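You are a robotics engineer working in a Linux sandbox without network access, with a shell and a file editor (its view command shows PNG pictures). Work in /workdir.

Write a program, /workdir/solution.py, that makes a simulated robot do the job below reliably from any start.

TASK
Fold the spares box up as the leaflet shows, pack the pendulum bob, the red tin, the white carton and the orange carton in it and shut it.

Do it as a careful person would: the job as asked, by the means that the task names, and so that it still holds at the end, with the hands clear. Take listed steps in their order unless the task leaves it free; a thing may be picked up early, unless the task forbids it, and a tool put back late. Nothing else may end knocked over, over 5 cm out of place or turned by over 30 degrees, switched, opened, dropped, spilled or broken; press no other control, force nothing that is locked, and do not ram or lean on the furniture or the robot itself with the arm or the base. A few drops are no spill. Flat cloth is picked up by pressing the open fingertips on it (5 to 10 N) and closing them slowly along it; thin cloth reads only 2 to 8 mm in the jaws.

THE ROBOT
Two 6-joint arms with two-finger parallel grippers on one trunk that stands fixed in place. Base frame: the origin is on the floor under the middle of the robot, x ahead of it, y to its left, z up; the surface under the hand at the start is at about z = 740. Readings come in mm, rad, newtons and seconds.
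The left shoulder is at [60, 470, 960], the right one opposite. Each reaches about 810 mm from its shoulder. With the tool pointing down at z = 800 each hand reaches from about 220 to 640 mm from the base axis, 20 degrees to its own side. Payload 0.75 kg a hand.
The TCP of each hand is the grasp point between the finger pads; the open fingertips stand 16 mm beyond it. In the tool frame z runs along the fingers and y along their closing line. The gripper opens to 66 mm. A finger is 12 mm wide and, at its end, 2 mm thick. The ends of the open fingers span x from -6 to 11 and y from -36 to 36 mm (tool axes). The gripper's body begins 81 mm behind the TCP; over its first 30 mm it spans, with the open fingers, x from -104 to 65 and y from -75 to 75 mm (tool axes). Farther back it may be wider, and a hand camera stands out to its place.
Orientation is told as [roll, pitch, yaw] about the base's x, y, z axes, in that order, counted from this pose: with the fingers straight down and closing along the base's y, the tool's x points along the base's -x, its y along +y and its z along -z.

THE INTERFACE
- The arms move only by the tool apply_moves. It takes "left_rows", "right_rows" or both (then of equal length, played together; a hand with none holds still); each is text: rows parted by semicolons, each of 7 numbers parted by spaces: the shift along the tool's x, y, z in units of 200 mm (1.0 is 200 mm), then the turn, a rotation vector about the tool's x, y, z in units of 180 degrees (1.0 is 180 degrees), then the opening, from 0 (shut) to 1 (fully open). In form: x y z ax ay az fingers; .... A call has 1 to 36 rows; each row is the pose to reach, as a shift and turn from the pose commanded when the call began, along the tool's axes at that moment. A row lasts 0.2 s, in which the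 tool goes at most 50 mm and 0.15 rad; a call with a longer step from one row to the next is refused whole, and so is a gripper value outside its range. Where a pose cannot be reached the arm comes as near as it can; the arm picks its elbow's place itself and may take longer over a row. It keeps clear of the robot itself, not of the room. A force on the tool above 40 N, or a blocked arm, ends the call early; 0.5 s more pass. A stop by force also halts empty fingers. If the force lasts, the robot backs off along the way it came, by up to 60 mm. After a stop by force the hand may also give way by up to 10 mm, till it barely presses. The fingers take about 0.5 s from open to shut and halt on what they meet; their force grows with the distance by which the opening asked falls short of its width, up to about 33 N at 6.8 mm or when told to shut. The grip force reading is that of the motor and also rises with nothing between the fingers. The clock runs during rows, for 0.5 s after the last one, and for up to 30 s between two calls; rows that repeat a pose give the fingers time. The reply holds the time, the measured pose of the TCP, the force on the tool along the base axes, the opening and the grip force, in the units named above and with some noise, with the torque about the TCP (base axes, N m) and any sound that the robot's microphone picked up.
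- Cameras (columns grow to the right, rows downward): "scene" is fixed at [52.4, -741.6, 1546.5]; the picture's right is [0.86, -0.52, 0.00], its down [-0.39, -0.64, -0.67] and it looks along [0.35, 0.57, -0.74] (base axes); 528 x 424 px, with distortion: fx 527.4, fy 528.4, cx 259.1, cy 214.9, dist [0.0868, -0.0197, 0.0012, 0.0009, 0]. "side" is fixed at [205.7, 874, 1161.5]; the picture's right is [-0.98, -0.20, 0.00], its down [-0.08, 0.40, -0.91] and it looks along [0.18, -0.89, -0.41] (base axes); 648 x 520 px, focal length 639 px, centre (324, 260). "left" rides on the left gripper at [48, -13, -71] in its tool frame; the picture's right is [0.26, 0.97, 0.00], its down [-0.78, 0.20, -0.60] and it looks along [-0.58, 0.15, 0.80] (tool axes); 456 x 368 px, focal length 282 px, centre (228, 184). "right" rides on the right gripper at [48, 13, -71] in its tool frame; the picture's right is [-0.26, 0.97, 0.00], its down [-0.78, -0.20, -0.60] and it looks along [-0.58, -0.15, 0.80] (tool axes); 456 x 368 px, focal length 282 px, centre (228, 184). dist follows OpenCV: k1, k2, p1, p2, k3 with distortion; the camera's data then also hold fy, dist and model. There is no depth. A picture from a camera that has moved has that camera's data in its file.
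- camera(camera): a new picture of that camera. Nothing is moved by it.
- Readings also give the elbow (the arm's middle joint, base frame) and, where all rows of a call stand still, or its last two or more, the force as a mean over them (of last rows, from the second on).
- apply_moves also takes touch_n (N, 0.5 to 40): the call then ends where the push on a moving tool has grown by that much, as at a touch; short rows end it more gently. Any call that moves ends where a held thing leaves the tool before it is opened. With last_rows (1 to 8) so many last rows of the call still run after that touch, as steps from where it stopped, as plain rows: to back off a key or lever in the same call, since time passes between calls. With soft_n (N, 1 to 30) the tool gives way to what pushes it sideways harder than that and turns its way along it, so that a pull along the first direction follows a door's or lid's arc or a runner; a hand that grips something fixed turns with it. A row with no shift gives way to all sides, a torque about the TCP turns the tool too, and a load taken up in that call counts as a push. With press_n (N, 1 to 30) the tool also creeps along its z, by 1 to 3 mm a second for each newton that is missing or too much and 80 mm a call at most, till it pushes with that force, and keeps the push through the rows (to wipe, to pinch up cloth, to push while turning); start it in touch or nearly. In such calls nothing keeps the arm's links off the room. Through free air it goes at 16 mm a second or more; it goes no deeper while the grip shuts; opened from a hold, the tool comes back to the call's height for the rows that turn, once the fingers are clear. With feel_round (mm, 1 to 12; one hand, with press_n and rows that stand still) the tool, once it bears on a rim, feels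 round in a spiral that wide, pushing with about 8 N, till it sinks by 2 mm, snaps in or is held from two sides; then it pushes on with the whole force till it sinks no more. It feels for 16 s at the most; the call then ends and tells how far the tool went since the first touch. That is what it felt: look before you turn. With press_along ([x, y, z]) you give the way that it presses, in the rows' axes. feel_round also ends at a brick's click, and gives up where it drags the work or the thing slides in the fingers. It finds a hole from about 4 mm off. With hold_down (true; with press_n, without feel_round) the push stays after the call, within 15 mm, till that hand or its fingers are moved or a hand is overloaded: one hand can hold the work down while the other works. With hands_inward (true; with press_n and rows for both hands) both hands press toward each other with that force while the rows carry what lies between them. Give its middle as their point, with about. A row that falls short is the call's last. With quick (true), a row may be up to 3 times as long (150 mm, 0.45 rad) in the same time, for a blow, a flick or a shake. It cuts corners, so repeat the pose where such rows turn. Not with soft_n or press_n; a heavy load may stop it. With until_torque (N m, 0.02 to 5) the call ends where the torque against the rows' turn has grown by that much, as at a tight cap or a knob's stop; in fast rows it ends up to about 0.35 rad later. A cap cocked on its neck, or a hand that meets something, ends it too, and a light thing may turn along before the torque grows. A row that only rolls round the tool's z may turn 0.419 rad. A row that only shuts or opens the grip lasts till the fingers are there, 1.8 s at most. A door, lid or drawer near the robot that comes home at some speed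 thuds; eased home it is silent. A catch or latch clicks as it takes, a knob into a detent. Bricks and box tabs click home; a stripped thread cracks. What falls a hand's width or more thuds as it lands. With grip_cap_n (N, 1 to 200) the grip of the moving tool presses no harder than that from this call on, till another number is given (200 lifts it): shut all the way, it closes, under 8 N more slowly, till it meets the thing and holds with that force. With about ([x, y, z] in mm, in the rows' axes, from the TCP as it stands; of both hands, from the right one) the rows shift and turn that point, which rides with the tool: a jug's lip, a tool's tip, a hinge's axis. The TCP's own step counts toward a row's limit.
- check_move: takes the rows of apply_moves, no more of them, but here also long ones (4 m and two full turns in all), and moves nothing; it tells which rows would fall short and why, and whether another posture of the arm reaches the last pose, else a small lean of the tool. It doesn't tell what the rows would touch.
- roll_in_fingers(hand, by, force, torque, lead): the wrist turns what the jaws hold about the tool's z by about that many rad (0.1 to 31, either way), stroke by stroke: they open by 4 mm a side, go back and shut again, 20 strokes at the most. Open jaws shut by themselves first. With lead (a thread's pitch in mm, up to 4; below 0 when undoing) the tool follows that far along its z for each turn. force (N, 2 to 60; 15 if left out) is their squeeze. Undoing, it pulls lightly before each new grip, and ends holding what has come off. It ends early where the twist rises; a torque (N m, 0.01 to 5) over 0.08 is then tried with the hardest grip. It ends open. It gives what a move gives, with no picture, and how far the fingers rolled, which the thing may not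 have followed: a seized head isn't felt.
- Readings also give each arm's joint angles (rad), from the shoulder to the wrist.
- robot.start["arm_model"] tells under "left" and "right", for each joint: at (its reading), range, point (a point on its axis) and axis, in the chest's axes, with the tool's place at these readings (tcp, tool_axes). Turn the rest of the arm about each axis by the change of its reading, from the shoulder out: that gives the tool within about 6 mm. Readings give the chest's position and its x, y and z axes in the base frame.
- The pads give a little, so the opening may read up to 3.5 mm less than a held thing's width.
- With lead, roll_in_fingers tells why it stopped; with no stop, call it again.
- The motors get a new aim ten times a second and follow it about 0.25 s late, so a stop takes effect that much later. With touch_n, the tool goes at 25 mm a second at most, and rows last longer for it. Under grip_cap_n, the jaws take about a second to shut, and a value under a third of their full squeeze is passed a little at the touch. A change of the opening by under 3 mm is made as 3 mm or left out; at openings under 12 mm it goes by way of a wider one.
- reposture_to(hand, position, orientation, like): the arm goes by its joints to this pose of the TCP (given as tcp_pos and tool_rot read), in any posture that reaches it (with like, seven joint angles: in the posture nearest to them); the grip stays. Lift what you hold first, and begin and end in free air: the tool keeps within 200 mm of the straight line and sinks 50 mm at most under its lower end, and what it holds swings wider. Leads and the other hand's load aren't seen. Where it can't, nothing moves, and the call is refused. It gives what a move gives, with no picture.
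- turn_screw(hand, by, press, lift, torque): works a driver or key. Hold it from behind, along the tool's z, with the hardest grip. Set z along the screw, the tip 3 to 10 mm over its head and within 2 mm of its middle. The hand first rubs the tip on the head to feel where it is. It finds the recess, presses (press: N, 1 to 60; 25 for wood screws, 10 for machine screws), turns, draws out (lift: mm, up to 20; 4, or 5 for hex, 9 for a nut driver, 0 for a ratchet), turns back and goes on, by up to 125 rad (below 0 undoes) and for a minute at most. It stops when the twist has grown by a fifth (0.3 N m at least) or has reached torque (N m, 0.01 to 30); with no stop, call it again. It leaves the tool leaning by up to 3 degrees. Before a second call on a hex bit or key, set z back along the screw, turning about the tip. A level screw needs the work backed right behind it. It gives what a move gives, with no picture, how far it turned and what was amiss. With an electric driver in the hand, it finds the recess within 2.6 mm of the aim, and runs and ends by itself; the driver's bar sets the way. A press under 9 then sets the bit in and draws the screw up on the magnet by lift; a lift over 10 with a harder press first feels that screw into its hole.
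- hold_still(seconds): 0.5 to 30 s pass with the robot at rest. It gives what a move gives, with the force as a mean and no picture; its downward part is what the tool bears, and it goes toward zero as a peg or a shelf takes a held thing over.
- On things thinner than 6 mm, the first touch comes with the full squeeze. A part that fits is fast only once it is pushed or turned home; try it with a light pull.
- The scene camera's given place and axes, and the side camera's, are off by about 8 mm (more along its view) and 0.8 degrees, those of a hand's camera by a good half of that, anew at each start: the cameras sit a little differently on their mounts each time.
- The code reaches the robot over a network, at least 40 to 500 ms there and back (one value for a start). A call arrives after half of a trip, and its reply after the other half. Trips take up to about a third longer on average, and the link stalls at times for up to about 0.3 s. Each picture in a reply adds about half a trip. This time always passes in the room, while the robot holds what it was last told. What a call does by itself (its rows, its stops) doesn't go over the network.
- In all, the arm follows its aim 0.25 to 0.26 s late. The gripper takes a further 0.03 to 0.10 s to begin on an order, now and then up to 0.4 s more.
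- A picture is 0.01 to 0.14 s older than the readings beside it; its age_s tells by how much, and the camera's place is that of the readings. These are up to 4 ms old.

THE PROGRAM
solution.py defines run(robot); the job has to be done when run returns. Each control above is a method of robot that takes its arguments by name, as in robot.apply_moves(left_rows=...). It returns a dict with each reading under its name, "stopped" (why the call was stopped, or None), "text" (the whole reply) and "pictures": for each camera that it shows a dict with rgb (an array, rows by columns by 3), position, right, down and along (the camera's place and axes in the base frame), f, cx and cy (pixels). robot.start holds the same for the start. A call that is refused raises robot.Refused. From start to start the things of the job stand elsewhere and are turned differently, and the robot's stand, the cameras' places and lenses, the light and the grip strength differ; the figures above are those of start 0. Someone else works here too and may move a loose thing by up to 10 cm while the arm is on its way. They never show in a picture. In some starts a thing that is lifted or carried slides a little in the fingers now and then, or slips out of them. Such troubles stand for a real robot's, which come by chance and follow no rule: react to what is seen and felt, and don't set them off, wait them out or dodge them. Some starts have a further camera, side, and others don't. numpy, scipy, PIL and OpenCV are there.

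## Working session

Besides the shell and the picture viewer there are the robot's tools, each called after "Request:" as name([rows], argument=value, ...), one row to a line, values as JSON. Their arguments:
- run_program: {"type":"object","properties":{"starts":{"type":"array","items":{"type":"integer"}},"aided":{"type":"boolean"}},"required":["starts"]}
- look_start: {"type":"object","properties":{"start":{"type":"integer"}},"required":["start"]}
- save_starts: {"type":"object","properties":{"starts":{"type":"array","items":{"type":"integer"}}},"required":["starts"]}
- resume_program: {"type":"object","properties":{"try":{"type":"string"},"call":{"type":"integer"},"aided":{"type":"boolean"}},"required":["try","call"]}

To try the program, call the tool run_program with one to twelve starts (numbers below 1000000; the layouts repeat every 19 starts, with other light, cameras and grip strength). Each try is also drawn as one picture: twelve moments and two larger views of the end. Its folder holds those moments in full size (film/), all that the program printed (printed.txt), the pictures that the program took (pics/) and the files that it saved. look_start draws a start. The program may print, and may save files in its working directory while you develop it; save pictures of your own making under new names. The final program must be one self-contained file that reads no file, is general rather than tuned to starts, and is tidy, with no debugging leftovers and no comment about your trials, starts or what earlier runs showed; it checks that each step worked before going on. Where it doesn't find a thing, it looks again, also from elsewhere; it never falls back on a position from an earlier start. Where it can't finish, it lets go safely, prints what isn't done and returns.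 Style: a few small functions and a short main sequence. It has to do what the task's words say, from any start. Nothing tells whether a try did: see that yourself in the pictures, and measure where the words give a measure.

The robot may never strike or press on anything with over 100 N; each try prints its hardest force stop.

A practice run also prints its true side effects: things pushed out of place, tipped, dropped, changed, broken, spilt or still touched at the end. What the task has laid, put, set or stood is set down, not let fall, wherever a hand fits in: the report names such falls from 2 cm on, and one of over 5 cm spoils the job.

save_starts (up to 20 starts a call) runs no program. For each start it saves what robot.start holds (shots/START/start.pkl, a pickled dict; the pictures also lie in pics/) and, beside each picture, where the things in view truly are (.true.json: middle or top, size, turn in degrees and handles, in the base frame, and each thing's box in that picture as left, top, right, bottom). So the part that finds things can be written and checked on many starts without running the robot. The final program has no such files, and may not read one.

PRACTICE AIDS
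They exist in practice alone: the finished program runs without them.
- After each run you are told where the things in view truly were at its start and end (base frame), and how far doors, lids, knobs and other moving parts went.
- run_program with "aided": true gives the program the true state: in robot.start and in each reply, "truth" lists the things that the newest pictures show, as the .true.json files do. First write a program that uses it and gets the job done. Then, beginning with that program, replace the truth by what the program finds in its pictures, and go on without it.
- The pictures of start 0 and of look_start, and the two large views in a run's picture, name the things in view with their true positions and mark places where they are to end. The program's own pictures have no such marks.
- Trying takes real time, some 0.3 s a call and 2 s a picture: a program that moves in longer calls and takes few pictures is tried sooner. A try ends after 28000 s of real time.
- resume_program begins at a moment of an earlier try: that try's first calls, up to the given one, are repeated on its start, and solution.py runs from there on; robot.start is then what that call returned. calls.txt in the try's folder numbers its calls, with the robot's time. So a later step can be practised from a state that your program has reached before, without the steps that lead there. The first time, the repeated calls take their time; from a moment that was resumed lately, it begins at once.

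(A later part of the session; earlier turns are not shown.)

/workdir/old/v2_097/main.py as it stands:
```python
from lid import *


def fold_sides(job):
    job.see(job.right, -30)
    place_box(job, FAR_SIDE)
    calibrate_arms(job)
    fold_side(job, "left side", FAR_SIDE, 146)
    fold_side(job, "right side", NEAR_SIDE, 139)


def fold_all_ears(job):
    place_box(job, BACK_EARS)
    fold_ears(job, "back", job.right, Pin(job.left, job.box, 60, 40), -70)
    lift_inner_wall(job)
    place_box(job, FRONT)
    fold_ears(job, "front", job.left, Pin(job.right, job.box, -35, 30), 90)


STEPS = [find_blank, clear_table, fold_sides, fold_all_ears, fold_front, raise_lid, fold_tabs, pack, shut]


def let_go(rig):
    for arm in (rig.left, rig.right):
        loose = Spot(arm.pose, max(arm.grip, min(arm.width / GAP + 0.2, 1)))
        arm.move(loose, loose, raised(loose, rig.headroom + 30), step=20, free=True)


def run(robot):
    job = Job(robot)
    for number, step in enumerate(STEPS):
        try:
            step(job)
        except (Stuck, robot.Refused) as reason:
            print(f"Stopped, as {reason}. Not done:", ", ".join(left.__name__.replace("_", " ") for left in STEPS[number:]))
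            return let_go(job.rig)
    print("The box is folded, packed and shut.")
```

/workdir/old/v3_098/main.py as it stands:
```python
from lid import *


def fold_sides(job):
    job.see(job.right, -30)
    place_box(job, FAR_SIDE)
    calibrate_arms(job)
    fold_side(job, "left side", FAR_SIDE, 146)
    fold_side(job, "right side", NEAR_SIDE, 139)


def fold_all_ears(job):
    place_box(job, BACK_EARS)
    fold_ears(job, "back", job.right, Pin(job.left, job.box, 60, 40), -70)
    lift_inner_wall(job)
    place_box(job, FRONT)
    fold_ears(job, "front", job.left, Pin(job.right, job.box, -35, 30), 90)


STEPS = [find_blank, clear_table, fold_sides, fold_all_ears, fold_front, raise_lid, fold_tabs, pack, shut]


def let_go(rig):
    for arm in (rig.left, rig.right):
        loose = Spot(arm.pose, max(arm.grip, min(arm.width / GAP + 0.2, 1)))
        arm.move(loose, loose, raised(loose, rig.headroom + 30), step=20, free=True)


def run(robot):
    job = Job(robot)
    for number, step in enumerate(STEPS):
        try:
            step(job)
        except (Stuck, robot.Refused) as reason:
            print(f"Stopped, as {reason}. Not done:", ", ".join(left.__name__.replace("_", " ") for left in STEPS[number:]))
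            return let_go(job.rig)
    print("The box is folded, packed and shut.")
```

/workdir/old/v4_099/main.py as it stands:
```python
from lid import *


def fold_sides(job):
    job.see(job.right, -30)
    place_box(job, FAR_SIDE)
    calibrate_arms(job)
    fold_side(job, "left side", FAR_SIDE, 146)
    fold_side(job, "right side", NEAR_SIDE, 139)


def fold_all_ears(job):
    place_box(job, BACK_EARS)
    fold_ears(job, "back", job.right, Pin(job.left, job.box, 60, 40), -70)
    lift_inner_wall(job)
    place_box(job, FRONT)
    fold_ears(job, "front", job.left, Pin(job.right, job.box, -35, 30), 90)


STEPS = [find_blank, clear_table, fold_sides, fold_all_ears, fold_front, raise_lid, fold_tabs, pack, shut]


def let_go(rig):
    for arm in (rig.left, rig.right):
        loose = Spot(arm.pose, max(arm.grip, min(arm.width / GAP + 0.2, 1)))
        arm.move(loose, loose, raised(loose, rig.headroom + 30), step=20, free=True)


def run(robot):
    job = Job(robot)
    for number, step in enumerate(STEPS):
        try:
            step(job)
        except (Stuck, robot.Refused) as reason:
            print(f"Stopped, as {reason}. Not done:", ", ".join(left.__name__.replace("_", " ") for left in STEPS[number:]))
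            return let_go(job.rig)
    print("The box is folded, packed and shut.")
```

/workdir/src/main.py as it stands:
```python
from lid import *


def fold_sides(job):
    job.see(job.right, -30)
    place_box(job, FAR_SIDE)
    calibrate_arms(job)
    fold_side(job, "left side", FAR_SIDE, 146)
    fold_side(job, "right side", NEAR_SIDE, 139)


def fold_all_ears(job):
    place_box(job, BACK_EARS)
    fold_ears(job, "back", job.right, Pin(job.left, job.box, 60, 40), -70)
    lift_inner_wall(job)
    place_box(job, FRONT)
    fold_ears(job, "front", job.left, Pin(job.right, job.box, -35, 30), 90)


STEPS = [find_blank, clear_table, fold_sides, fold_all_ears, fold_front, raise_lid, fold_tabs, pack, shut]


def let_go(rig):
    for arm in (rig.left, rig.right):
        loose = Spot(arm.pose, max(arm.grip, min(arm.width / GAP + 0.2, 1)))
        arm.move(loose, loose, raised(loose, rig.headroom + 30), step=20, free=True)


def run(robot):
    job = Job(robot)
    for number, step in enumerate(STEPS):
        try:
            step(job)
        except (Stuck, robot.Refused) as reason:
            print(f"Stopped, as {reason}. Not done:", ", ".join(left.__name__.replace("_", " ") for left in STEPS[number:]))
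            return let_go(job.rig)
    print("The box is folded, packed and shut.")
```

```bash
cd /workdir; cat exp.py
```

```text
from main import *
import os
def variant(L):
    f='/workdir/counter'; k=int(open(f).read()); open(f,'w').write(str(k+1)); return L[k%len(L)]
def before_crease(job):
    stand_front(job)
    place_box(job, ROLLING)
    job.see(job.left, 90)
before_crease.show='F T I'
def crease(job):
    print(crease_top(job.left, job.box))
    job.see(job.left, 90, {"front wall": (6, 13, 20), "wall top": (56, 64, 68), "inner wall": (8, 13, 18)})
crease.show='F T I'
def roll(job):
    job.rig.heard = ""
    roll_in(job)
roll.show='F T I LS RS LF RF'
def latch(job):
    for _ in range(2):
        press_home(job.left, job.box)
        if "click" in job.rig.heard:
            break
        with Hold(job.left, job.box, "front wall", 20) as hold:
            job.left.move(*[hold.spot(press=18)] * 4)
            note("again", job.left)
latch.show='F T I'
```

```bash
cd /workdir; cat src/core.py src/sight.py
```

```text
import re
from collections import Counter, namedtuple
from itertools import islice, product

import numpy as np
import cv2
from scipy.spatial.transform import Rotation

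DEG = np.pi / 180
X, Y, Z = np.eye(3)
TABLE = 740.0
JOINTS = [0, 1, 3, 4, 5, 6]
GAP = 66.0
TIP = np.array([2.7, 0.0, 16.0])
STIFFNESS = np.array([82, 295, 283, 46, 60, 15])
STAND = (180, 842)
REST = {"left": (320, 400, 960), "right": (300, -570, 980)}
HULL = np.array([(x, y, z) for y0, z, xs in ((36, 16, (-2, 8)), (75, -75, (-30, 35)), (25, -65, (65,)), (25, -90, (-104,)), (30, -200, (-30, 30)))
                 for x in xs for y in (-y0, y0)], float)
Row = namedtuple("Row", "aim grip sense wanted load")
Spot = namedtuple("Spot", "T grip load", defaults=[np.zeros(6)])


def vec(*a):
    return np.array(a, float)


def unit(a):
    return a / np.linalg.norm(a)


def turn(axis, degrees):
    return cv2.Rodrigues(unit(vec(*axis)) * degrees * DEG)[0]


def cos_sin(degrees):
    return np.cos(degrees * DEG), np.sin(degrees * DEG)


def heading(way):
    return np.arctan2(way[1], way[0]) / DEG


def lean(toward, degrees):
    """The way that fingers point when they lean by so much from straight down, their tips toward a direction."""
    return unit(toward * (1, 1, 0)) * np.sin(degrees * DEG) - Z * np.cos(degrees * DEG)


def rotvec(R):
    return Rotation.from_matrix(R).as_rotvec()


def frame(p=(0, 0, 0), R=np.eye(3)):
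    T = np.eye(4)
    T[:3, :3], T[:3, 3] = R, p
    return T


def twist(x):
    return frame(x[:3], cv2.Rodrigues(vec(*x[3:6]))[0])


def untwist(T):
    return np.r_[T[:3, 3], rotvec(T[:3, :3])]


def camera_frame(picture):
    axes = np.column_stack([picture[name] for name in ("right", "down", "along")])
    return frame(picture["position"], Rotation.from_matrix(axes).as_matrix())


def inv(T):
    return frame(-T[:3, :3].T @ T[:3, 3], T[:3, :3].T)


def put(T, points):
    return np.asarray(points, float) @ T[:3, :3].T + T[:3, 3]


def about(point, R):
    return frame(point - R @ point, R)


def blend(A, B, t):
    R = A[:3, :3] @ cv2.Rodrigues(t * rotvec(A[:3, :3].T @ B[:3, :3]))[0]
    return frame(A[:3, 3] + t * (B[:3, 3] - A[:3, 3]), R)


def clear_of_stand(T):
    points = put(T, HULL)
    return bool(np.all((points[:, 0] > STAND[0]) | (points[:, 2] > STAND[1])))


class Arm:
    """One arm: its kinematics, the errors of its readings, and moves that allow for joint friction."""

    def __init__(self, rig, side):
        model = rig.robot.start["arm_model"][side]
        chest = vec(*rig.robot.start["chest position"])
        self.rig, self.side = rig, side
        self.zero = vec(*model["at"])[JOINTS]
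        self.limits = np.array(model["range"])[JOINTS]
        self.points = np.array(model["point"])[JOINTS] + chest
        self.axes = np.array([unit(vec(*a)) for a in np.array(model["axis"])[JOINTS]])
        self.home = frame(model["tcp"] + chest, Rotation.from_matrix(np.array(model["tool_axes"]).T).as_matrix())
        self.errors = np.zeros(17)
        self.mount = inv(self.forward(self.q)[0]) @ camera_frame(rig.robot.start["pictures"][side])
        self.row = Row(self.q, 1.0, np.zeros(6), self.q, np.zeros(6))

    def read(self, key):
        return self.rig.last[f"{self.side}_{key}"]

    @property
    def q(self):
        return vec(*self.read("joint angles"))[JOINTS]

    @property
    def grip(self):
        return self.row.grip

    @property
    def pose(self):
        return self.truly(self.q)[0]

    @property
    def width(self):
        return self.read("grip_width")

    def tip(self, finger=0):
        return tip_of(self.pose, self.width / GAP, finger)

    def out_to(self, point):
        """The level way from the shoulder to a point."""
        return (point - self.points[1]) * (1, 1, 0)

    def truly(self, q, errors=None):
        """Where the tool really is at readings q, and its Jacobian: the errors are joint offsets, then the shoulder's shift and tilt."""
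        errors = self.errors if errors is None else errors
        T, J, _ = self.forward(q + errors[:6])
        return frame(self.points[1]) @ twist([*errors[6:11], 0]) @ frame(-self.points[1]) @ T, J

    def eye(self, q, errors=None):
        """Where the hand's camera really is at readings q: the last six errors are those of its mount."""
        errors = self.errors if errors is None else errors
        return self.truly(q, errors)[0] @ self.mount @ twist(errors[11:])

    def forward(self, q):
        T, points, axes = np.eye(4), np.zeros((6, 3)), np.zeros((6, 3))
        for j in range(6):
            points[j], axes[j] = put(T, self.points[j]), T[:3, :3] @ self.axes[j]
            T = T @ about(self.points[j], cv2.Rodrigues(self.axes[j] * (q[j] - self.zero[j]))[0])
        T = T @ self.home
        return T, np.vstack([np.cross(axes, T[:3, 3] - points).T, axes.T]), points

    def solve(self, goal, q):
        """Joint readings near q that put the tool truly at goal, and what is left over in mm."""
        weight = vec(1, 1, 1, 150, 150, 150)
        for _ in range(40):
            T, J = self.truly(q)
            miss = weight * np.r_[goal[:3, 3] - T[:3, 3], rotvec(goal[:3, :3] @ T[:3, :3].T)]
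            if np.linalg.norm(miss) < 0.05:
                break
            J = J * weight[:, None]
            dq = np.linalg.solve(J.T @ J + 20 * np.eye(6), J.T @ miss)
            q = np.clip(q + dq * min(1, 0.3 / np.abs(dq).max()), self.limits[:, 0] + 0.04, self.limits[:, 1] - 0.04)
        return q, np.linalg.norm(miss)

    def lag(self, q, sense, press=0):
        """By how much each joint trails its aim when it has last moved in the given sense; pressing down takes weight off the gears."""
        points = self.forward(q)[2]
        reach, borne = np.linalg.norm((points[4] - points[1])[:2]) / 500, max(0.2, abs(1 - press / 14))
        return sense * vec(3, 12 * reach * borne, 8.5 * borne, 4.5, 4.5, 4.5) / 1000 + vec(0, -2 * reach, 0, 0, -1, 0) / 1000

    def plan(self, way, step, spin, slack):
        """Rows along straight lines through way, a list of Spots."""
        rows = [self.row]
        last = Spot(self.truly(self.row.wanted)[0], self.grip, self.row.load)
        for goal in way:
            count = max(rows_between(last.T, goal.T, step, spin), int(np.ceil(np.linalg.norm((goal.load - last.load)[:3]) / 10)))
            for t in np.arange(1, count + 1) / count:
                q, miss = self.solve(blend(last.T, goal.T, t), rows[-1].wanted)
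                if miss > slack:
                    raise Stuck(f"the {self.side} hand cannot reach {goal.T[:3, 3].round()}")
                rows += self.onward(rows[-1], q, last.grip + t * (goal.grip - last.grip), last.load + t * (goal.load - last.load))
            last = goal
        return rows[1:]

    def onward(self, row, q, grip, load=np.zeros(6)):
        """The rows after a row that bring the joints to q while the tool pushes with a load."""
        sense = np.clip(row.sense + (q - row.wanted) / 0.001, -1, 1)
        aim = q + self.lag(q, sense, -load[2]) + self.truly(q)[1].T @ load / 1000 / STIFFNESS
        return self.toward(row.aim, Row(aim, grip, sense, q, load))

    def toward(self, aim, row):
        """Rows that are short enough, from an aim to a row."""
        parts = rows_between(self.forward(aim)[0], self.forward(row.aim)[0], 46, 8)
        return [row._replace(aim=aim + share * (row.aim - aim)) for share in np.arange(1, parts + 1) / parts]

    def text(self, rows):
        back, lines = inv(self.forward(self.row.aim)[0]), []
        for row in rows:
            T = back @ self.forward(row.aim)[0]
            lines.append(" ".join(f"{x:.6f}" for x in [*T[:3, 3] / 200, *rotvec(T[:3, :3]) / np.pi, np.clip(row.grip, 0, 1)]))
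        return ";".join(lines)

    def move(self, *way, **options):
        return self.rig.move({self: way}, **options)

    def posture(self, T, near=None):
        """Joint readings that put the tool at T with the wrist well inside its range, or None."""
        q = vec(heading(self.out_to(T[:3, 3])) * DEG * self.axes[0, 2], 0.5, 1.4, 0, 1.2, 0)
        tilt = self.truly(q)[0][:3, :3].T @ T[:3, :3]
        q[5] = np.arctan2(tilt[1, 0] - tilt[0, 1], tilt[0, 0] + tilt[1, 1]) * np.sign(self.axes[5] @ self.home[:3, 2])
        q, miss = self.solve(T, q if near is None else near)
        return q if miss < 1 and q[4] > 0.3 and abs(q[5]) < 2.9 and clear_of_stand(T) else None

    def strain(self, *way):
        """How far the wrist has to twist to follow a way; infinite if it is out of reach."""
        q, most = None, 0
        for spot in way:
            q = self.posture(spot.T, q)
            if q is None:
                return np.inf
            most = max(most, abs(q[5]))
        return most

    def reaches(self, *way):
        return self.strain(*way) < np.inf

    def swing(self, row, goal, grip):
        """The rows after a row that turn the joints evenly to goal, but do not let the tool sag."""
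        rows, (A, B) = [row], (self.truly(q)[0] for q in (row.wanted, goal))
        count = max(rows_between(A, B, 36, 7), int(abs(goal - row.wanted).max() / 0.13))
        for t in np.arange(1, count + 1) / count:
            q = row.wanted + t * (goal - row.wanted)
            q = self.solve(raised(Spot(self.truly(q)[0], 0), A[2, 3] + t * (B[2, 3] - A[2, 3])).T, q)[0]
            rows += self.onward(rows[-1], q, row.grip + t * (grip - row.grip))
        return rows[1:]

    def rest(self):
        self.fly(Spot(frame(REST[self.side], aimed(Y)), 1))
        self.rig.abroad.discard(self)

    def travel(self, *way, over=None, stay=False):
        """Fly somewhere, once the other arm is out of the way; that one may stay if it has said so."""
        for arm in self.rig.abroad - {self}:
            arm.rest()
        self.rig.abroad = set() if stay else {self}
        self.fly(*way, over=over)

    def fly(self, *way, over=None):
        """Move through free air, above the box or above a given height."""
        over = self.rig.headroom if over is None else over
        if not self.reaches(*way):
            raise Stuck(f"the {self.side} hand cannot reach {way[-1].T[:3, 3].round()}")
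        for _ in range(2):
            rows = self.plan([raised(Spot(self.truly(self.row.wanted)[0], self.grip), over)], 36, 7, np.inf)
            q = self.posture(way[0].T)
            for spot in (raised(way[0], over), *way):
                near = self.posture(spot.T, q)
                if near is not None:
                    rows, q = rows + self.swing(rows[-1], near, spot.grip), near
            if self.rig.play({self: rows}, free=True):
                return
        raise Stuck(f"the {self.side} arm is blocked")


def raised(spot, height):
    return spot._replace(T=frame(Z * max(height - spot.T[2, 3], 0)) @ spot.T)


def rows_between(A, B, step, spin):
    shift, angle = np.linalg.norm(B[:3, 3] - A[:3, 3]), np.linalg.norm(rotvec(A[:3, :3].T @ B[:3, :3]))
    return int(max(shift / step, angle / (spin * DEG))) + 1


class Stuck(Exception):
    """The job cannot go on."""


class Rig:
    """The robot with its two arms and its newest readings."""

    def __init__(self, robot):
        self.robot, self.last, self.headroom, self.heard = robot, robot.start, TABLE + 100, ""
        self.left, self.right = Arm(self, "left"), Arm(self, "right")
        self.abroad = {self.left, self.right}

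    def move(self, ways, step=30, spin=6, free=False, **options):
        """Take the arms along their ways together; in free air a way may fall short."""
        return self.play({arm: arm.plan(way, step, spin, np.inf if free else 12) for arm, way in ways.items()}, free, **options)

    def play(self, plans, free, **options):
        """Play the arms' rows; false if a force stopped them. A stop sets the aims of both arms to where they are."""
        moved = list(plans)
        while any(plans.values()):
            length = min(36, max(map(len, plans.values())))
            part = {arm: (rows + [rows[-1] if rows else arm.row] * length)[:length] for arm, rows in plans.items()}
            self.last = self.robot.apply_moves(**{f"{arm.side}_rows": arm.text(rows) for arm, rows in part.items()}, **options)
            self.heard += str(self.last.get("heard", ""))
            stopped = self.last["stopped"]
            slipped = re.search(r"row (\d+).*held thing", stopped or "")
            done = int(slipped[1]) if slipped else length
            for arm, rows in part.items():
                arm.row, plans[arm] = rows[done - 1], plans[arm][done:]
            for arm in (self.left, self.right) if stopped else ():
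                if slipped:
                    plans[arm] = arm.toward(arm.q, arm.row) + plans.get(arm, [])
                arm.row = arm.row._replace(aim=arm.q, wanted=arm.q, load=np.zeros(6))
            if stopped and not slipped:
                return False
        for arm in moved if free else ():
            arm.row = arm.row._replace(aim=arm.q + arm.lag(arm.q, arm.row.sense), wanted=arm.q, load=np.zeros(6))
        return True


def hand(tip, R, grip, finger=0, push=np.zeros(3)):
    """The Spot that puts a fingertip at tip, pushing with a force: finger is +1 or -1 along the tool's y, or 0 for their middle."""
    lever = R @ (TIP + Y * finger * (grip * GAP / 2 + 0.8))
    return Spot(frame(tip - lever, R), grip, np.r_[push, np.cross(lever, push)])


def tip_of(T, grip, finger=0):
    return put(T, TIP + Y * finger * (grip * GAP / 2 + 0.8))


def aimed(closing, pointing=-Z):
    """The tool's axes for fingers that point as given and close as nearly as can be along closing."""
    z = unit(pointing)
    y = unit(closing - (closing @ z) * z)
    return np.column_stack([np.cross(y, z), y, z])


def note(*args):
    note.hook(*args)


note.hook = lambda *args: None
from core import *
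from scipy.optimize import least_squares

CARD = 3.0
MAT, BROWN = -0.5, 0.39
FINGER = np.array([(x, y, z) for z, xs, thick in ((20, (-7, 12), 6), (-45, (-26, 19), 24)) for x in xs for y in (-3, thick)], float)
SIDE = [(86.5, -83.3), (136, -83.3), (136, 83.3), (86.5, 83.3)]
EAR = [(88.5, 83.3), (134.3, 83.3), (134.3, 122), (124.5, 142), (88.5, 142)]
WING = [(82, -293), (124, -278), (124, -190), (116, -172), (107, -159), (95, -148.5), (82, -143)]


def mirrored(outline, u=-1, v=1):
    return [(a * u, b * v) for a, b in outline]


def whole(half):
    return half + mirrored(half)[::-1]


Panel = namedtuple("Panel", "parent crease axis outline")
PANELS = {
    "base": Panel(None, (0, 0), X, whole([(86.5, -86.5), (86.5, 86.5)])),
    "left side": Panel("base", (86.5, 0), -Y, SIDE),
    "right side": Panel("base", (-86.5, 0), Y, mirrored(SIDE)),
    "left front ear": Panel("left side", (0, 83.3), X, EAR),
    "right front ear": Panel("right side", (0, 83.3), X, mirrored(EAR)),
    "left back ear": Panel("left side", (0, -83.3), -X, mirrored(EAR, 1, -0.995)),
    "right back ear": Panel("right side", (0, -83.3), -X, mirrored(EAR, -1, -0.995)),
    "front wall": Panel("base", (0, 86.5), X, whole([(86, 86.5), (86, 135.5)])),
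    "wall top": Panel("front wall", (0, 135.5), X, whole([(83.5, 135.5), (83.5, 142.3)])),
    "inner wall": Panel("wall top", (0, 142.3), X, whole([(83.5, 142.3), (80.5, 189.5), (64, 189.5), (62, 193), (33, 193), (31, 189.5)])),
    "back wall": Panel("base", (0, -86.5), -X, whole([(85, -135.7), (85, -86.5)])),
    "lid": Panel("back wall", (0, -135.7), -X, whole([(82.5, -299.7), (82.5, -135.7)])),
    "left lid wing": Panel("lid", (82, 0), -Y, WING),
    "right lid wing": Panel("lid", (-82, 0), Y, mirrored(WING)),
    "lid flap": Panel("lid", (0, -299.7), -X, whole([(66, -341), (78, -299.7)])),
}
CREASES = list(PANELS)[1:]


class Box:
    """The spares box: where its base lies, and how many degrees each crease is folded."""

    def __init__(self, T, angles=()):
        self.T, self.angles = T, {**dict.fromkeys(CREASES, 0.0), **dict(angles)}

    def bent(self, angles):
        return Box(self.T, {**self.angles, **angles})

    def outlines(self):
        return [put(T, [(*corner, CARD / 2) for corner in PANELS[name].outline]) for name, T in self.frames().items()]

    def frames(self):
        found = {"base": self.T}
        for name in CREASES:
            panel = PANELS[name]
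            found[name] = found[panel.parent] @ about(vec(*panel.crease, CARD / 2), turn(panel.axis, self.angles[name]))
        return found

    def at(self, *point):
        return put(self.T, point)

    def contains(self, place):
        return self.angles["front wall"] > 80 and abs(put(inv(self.T), place)[:2]).max() < 70

    def along(self, *direction):
        return self.T[:3, :3] @ vec(*direction)


def rim(outline, step=4):
    """Points round an outline, and the way it runs at each."""
    corners = np.array([(*corner, 0) for corner in outline], float)
    points, ways = [], []
    for a, b in zip(corners, np.roll(corners, -1, 0)):
        count = int(np.linalg.norm(b - a) / step) + 1
        points += [a + (b - a) * t for t in (np.arange(count) + 0.5) / count]
        ways += [unit(b - a)] * count
    return np.array(points), np.array(ways)


RIMS = {name: rim(panel.outline) for name, panel in PANELS.items()}


def cast_of(rgb):
    """The gains that take a camera's colour cast out, judged by the blue mat."""
    logs = np.log(cv2.GaussianBlur(rgb.astype(np.float32), (0, 0), 1.5) + 4)
    red, green = logs[..., 0] - logs[..., 2], logs[..., 1] - logs[..., 2]
    blueness = np.where((green < 0) & (rgb.max(2) > 60), -red, -1)
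    blue = abs(blueness - np.percentile(blueness, 96)) < 0.1
    return np.exp(vec(MAT - np.median(red[blue]), 0.7 * MAT - np.median(green[blue]), 0)).astype(np.float32)


class View:
    """A picture, and the place it was taken from."""

    def __init__(self, picture, gains, arm=None):
        self.picture, self.arm, self.q = picture, arm, arm.q if arm else None
        self.T = arm.eye(self.q) if arm else camera_frame(picture)
        self.rgb = cv2.GaussianBlur(picture["rgb"].astype(np.float32), (0, 0), 0.7) * gains
        self.glare = picture["rgb"].max(2) > 247
        self.chroma = -np.diff(np.log(self.rgb + 4)) * (self.rgb.max(2, keepdims=True) > 25)
        for side in (1, -1) if arm else ():
            finger = put(arm.truly(self.q)[0], (FINGER + Y * arm.width / 2) * (1, side, 1))
            self.chroma[self.covered([finger]) > 0] = np.nan
        self.warmth = self.chroma.sum(2)
        self.card = np.float32(abs(self.warmth - BROWN) < 0.22) - (self.warmth < MAT / 2)

    def covered(self, shapes):
        """The pixels that convex shapes cover, each given by its corners."""
        mask = np.zeros(self.rgb.shape[:2], np.float32)
        for pixels in map(self.project, shapes):
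            pixels = pixels[np.isfinite(pixels[:, 0])]
            if len(pixels):
                cv2.fillConvexPoly(mask, cv2.convexHull(np.int32((pixels - 0.5) * 8)), 1, shift=3)
        return mask

    def rectified(self, image, points):
        return sample(image, self.project(points))

    def project(self, points):
        """Pixels of points; not a number for those far out of view."""
        local = put(inv(self.T), points)
        x, y = np.moveaxis(local[..., :2] / np.where(local[..., 2:] > 15, local[..., 2:], np.nan), -1, 0)
        k1, k2, p1, p2, k3 = self.picture.get("dist", np.zeros(5))
        r = np.where(x * x + y * y < (1.5 if k1 else 30), x * x + y * y, np.nan)
        bulge = 1 + r * (k1 + r * (k2 + r * k3))
        x, y = x * bulge + 2 * p1 * x * y + p2 * (r + 2 * x * x), y * bulge + 2 * p2 * x * y + p1 * (r + 2 * y * y)
        c = self.picture
        return np.stack([x * c["f"] + c["cx"], y * c.get("fy", c["f"]) + c["cy"]], -1)


def sample(image, pixels):
    at = np.nan_to_num(pixels - 0.5, nan=-9).astype(np.float32)
    return cv2.remap(image, at[..., 0], at[..., 1], cv2.INTER_LINEAR, borderValue=(np.nan,) * 3)


def grid(low, high, step, z):
    x, y = np.meshgrid(np.arange(low[0], high[0], step), np.arange(low[1], high[1], step))
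    return np.stack([x, y, np.full_like(x, z)], -1).astype(float)


def search_box(views, angles=(), step=4.0):
    """Lay the box's outline over the pictures at every turn, layer by layer, and give the place where it covers most card."""
    table, half = grid((-150, -1050), (1000, 550), step, TABLE + CARD), int(370 / step)
    layers = {}
    for outline in Box(np.eye(4), angles).outlines():
        layers.setdefault(int(outline[:, 2].mean() // 30), []).append(outline)
    seen = {k: sum(np.nan_to_num(view.rectified(view.card, table + Z * (np.vstack(layer)[:, 2].mean() - CARD / 2))) for view in views)
            for k, layer in layers.items()}
    found = []
    for yaw in np.arange(-75, 76, 3):
        shapes = {k: np.zeros((2 * half + 1,) * 2, np.float32) for k in layers}
        for k, layer in layers.items():
            for outline in layer:
                cv2.fillPoly(shapes[k], [np.int32(np.round((outline @ turn(Z, yaw).T)[:, :2] / step + half))], 1)
        shapes[0] -= (cv2.dilate(shapes[0], np.ones((13, 13))) - shapes[0]) * (len(layers) == 1)
        scores = sum(cv2.filter2D(seen[k], -1, shapes[k], borderType=cv2.BORDER_CONSTANT) for k in layers)
        _, score, _, (column, row) = cv2.minMaxLoc(scores)
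        found.append((score, frame(table[row, column] - CARD * Z, turn(Z, yaw))))
    return Box(max(found, key=lambda pair: pair[0])[1], angles)


def overlap(views, box):
    """How many pixels of mat, of grey and of card the box covers in the views."""
    outlines = box.outlines()
    warmth = np.concatenate([view.warmth[view.covered(outlines) > 0] for view in views])
    return np.histogram(warmth[np.isfinite(warmth)], (-9, MAT / 2, BROWN - 0.22, BROWN + 0.46))[0]


def silhouette(view, box):
    """Points of the box that should stand out against the background: their panels, places and outward ways in the picture."""
    slabs, found = [], []
    for name, T in box.frames().items():
        points, ways = RIMS[name]
        lower = 1.8 if T[2, 2] > 0.99 else 0.5
        faces = put(T, [points + lower * Z, points + CARD * Z])
        slabs.append(faces.reshape(-1, 3))
        pixels = view.project(faces)
        run = view.project(faces[0] + ways @ T[:3, :3].T) - pixels[0]
        length = np.linalg.norm(run, axis=1)
        good = np.isfinite(pixels.sum((0, 2))) & (length > 0.25)
        for sign in (1, -1):
            out = sign * run[good, ::-1] * (1, -1) / length[good, None]
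            upper = ((pixels[1] - pixels[0])[good] * out).sum(1) > 0
            found.append((np.full(len(out), name), np.where(upper[:, None], faces[1, good], faces[0, good]), out))
    names, points, out = map(np.concatenate, zip(*found))
    if not len(names):
        return names, points, out
    free = (sample(view.covered(slabs), view.project(points)[:, None] + vec(2, 4, 6)[:, None] * out[:, None]) < 0.5).all(1)
    return names[free], points[free], out[free]


def edge_offsets(view, pixels, out, reach):
    """How far out from each pixel the card gives way to the mat; not a number where it doesn't."""
    steps = np.arange(-reach - 3, reach + 3.1, 0.5)
    line = pixels[:, None] + steps[:, None] * out[:, None]
    warmth, excess = np.nan_to_num(sample(view.warmth, line)), sample(view.rgb[..., 0] - view.rgb[..., 2], line)
    crossing = (warmth[:, :-12] > 0.15) & (warmth[:, 12:] < -0.2)
    score = crossing * (warmth[:, 5:-7] - warmth[:, 7:-5]) * np.exp(-0.5 * (steps[6:-6] / reach) ** 2)
    first = score.argmax(1)
    window = np.take_along_axis(excess, first[:, None] + np.arange(13), 1)
    card, mat = window[:, 1:3].mean(1, keepdims=True), window[:, -3:-1].mean(1, keepdims=True)
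    offsets = steps[first + 2] - 0.25 + 0.5 * np.clip((window[:, 2:11] - mat) / (card - mat + 1e-6), 0, 1).sum(1)
    return np.where(score.max(1) > 0.04, offsets, np.nan)


def edge_equations(view, box, reach, without):
    """The measured offsets of the silhouette, and how they depend on the box's pose and creases."""
    names, points, out = silhouette(view, box)
    if not len(names):
        return np.zeros((0, 6 + len(CREASES))), np.zeros(0), names
    pixels, frames = view.project(points), box.frames()
    slope = np.stack([((view.project(points + 0.1 * axis) - pixels) * out).sum(1) * 10 for axis in np.eye(3)], 1)
    local = slope @ box.T[:3, :3]
    J = np.hstack([local, np.cross(put(inv(box.T), points), local), np.zeros((len(points), len(CREASES)))])
    for name in set(names):
        mine = names == name
        while name != "base":
            panel, T = PANELS[name], frames[name]
            lever = points[mine] - put(T, (*panel.crease, CARD / 2))
            J[mine, 6 + CREASES.index(name)] = (np.cross(T[:3, :3] @ panel.axis, lever) * slope[mine]).sum(1)
            name = panel.parent
    unwanted = J[:, [6 + CREASES.index(name) for name in without]].any(1)
    return np.nan_to_num(J), np.where(unwanted, np.nan, edge_offsets(view, pixels, out, reach)), names


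Fit = namedtuple("Fit", "box spread matched")
FREE = vec(40, 40, 40, 0.1, 0.1, 0.1)
ON_TABLE = vec(15, 15, 0.7, 0.003, 0.003, 0.08)


def fit_box(views, box, doubt=ON_TABLE, loose=(), without=(), reaches=(20, 14, 9, 6, 4, 3)):
    """Fit the box to its outline in the views, without what hangs on some creases; loose names the creases that may give, with degrees."""
    prior = np.r_[doubt, [dict(loose).get(name, 0.01) * DEG for name in CREASES]] ** -2.0
    x, fitted = np.zeros(len(prior)), box
    for reach in reaches:
        J, offsets, names = map(np.concatenate, zip(*[edge_equations(view, fitted, reach, without) for view in views]))
        r, step, blur = np.nan_to_num(offsets), np.zeros(len(x)), max(0.6, reach / 5)
        for widen in (4, 2, 1, 1, 1):
            weight = np.isfinite(offsets) / (1 + ((r - J @ step) / (blur * widen)) ** 2) / (3 * blur) ** 2
            H = J.T @ (J * weight[:, None]) + np.diag(prior)
            step = np.linalg.solve(H, J.T @ (weight * r) - prior * x)
        x += step
        fitted = Box(box.T @ twist(x), {name: box.angles[name] + x[6 + k] / DEG for k, name in enumerate(CREASES)})
    return Fit(fitted, np.linalg.inv(H), Counter(names[abs(offsets - J @ step) < 1.2]))


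def refit(views, box, doubts):
    """Fit the box anew; the creases in doubt are first tried through their ranges of angles, the expected ones winning a tie."""
    def merit(angles):
        mat, grey, card = overlap(views, fitted.bent(angles))
        return card - grey - 2 * mat - 3 * sum(abs(angle - box.angles[name]) for name, angle in angles.items())
    loose = {name: 8 if name in doubts else 3 for name, angle in box.angles.items() if abs(angle) > 2 or name in doubts}
    widest = box.bent({name: low for name, (low, _) in doubts.items()})
    fitted = Box(fit_box(views, widest, loose=loose, without=doubts).box.T, box.angles)
    coarse = product(*[np.linspace(*ends, 6) for ends in doubts.values()])
    best = max([{name: box.angles[name] for name in doubts}, *(dict(zip(doubts, angles)) for angles in coarse)], key=merit)
    for name, (low, high) in [*doubts.items()] * 2:
        best = max(({**best, name: angle} for angle in np.arange(low, high + 1, 4)), key=merit)
    return fit_box(views, fitted.bent(best), loose=loose, reaches=(12, 8, 5, 3))


ARM_DOUBT = np.r_[vec(2, 0.5, 0.5, 3, 3, 3) * DEG, 8, 8, 4, vec(0.4, 0.4) * DEG, 4, 4, 4, vec(0.4, 0.4, 0.4) * DEG]


def calibrate(sightings):
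    """Find each arm's errors from views of the flat blank and their fits; give the blank, and by how much each view disagrees."""
    arms = list(dict.fromkeys(view.arm for view, _ in sightings))
    floor = np.diag(vec(0.6, 0.6, 0.6, 0.002, 0.002, 0.002) ** 2)
    terms = [(view, inv(fit.box.T) @ view.T, np.linalg.cholesky(np.linalg.inv(fit.spread[:6, :6] + floor)).T) for view, fit in sightings]
    start = level(sightings[0][1].box.T)

    def unpack(x):
        return dict(zip(arms, x[:-3].reshape(-1, 17) * ARM_DOUBT)), start @ twist([100 * x[-3], 100 * x[-2], 0, 0, 0, x[-1]])

    def misses(x):
        errors, place = unpack(x)
        return np.concatenate([x] + [weight @ untwist(seen @ inv(view.arm.eye(view.q, errors[view.arm])) @ place) for view, seen, weight in terms])

    best = least_squares(misses, np.zeros(17 * len(arms) + 3), loss="soft_l1", f_scale=2, max_nfev=20)
    errors, place = unpack(best.x)
    for arm in arms:
        arm.errors = errors[arm]
    return Box(place), np.sqrt(np.mean(best.fun[len(best.x):].reshape(-1, 6) ** 2, 1))


def level(T):
    """The same place, laid flat on the table."""
    return frame((*T[:2, 3], TABLE), turn(Z, heading(T[:3, 0])))
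```

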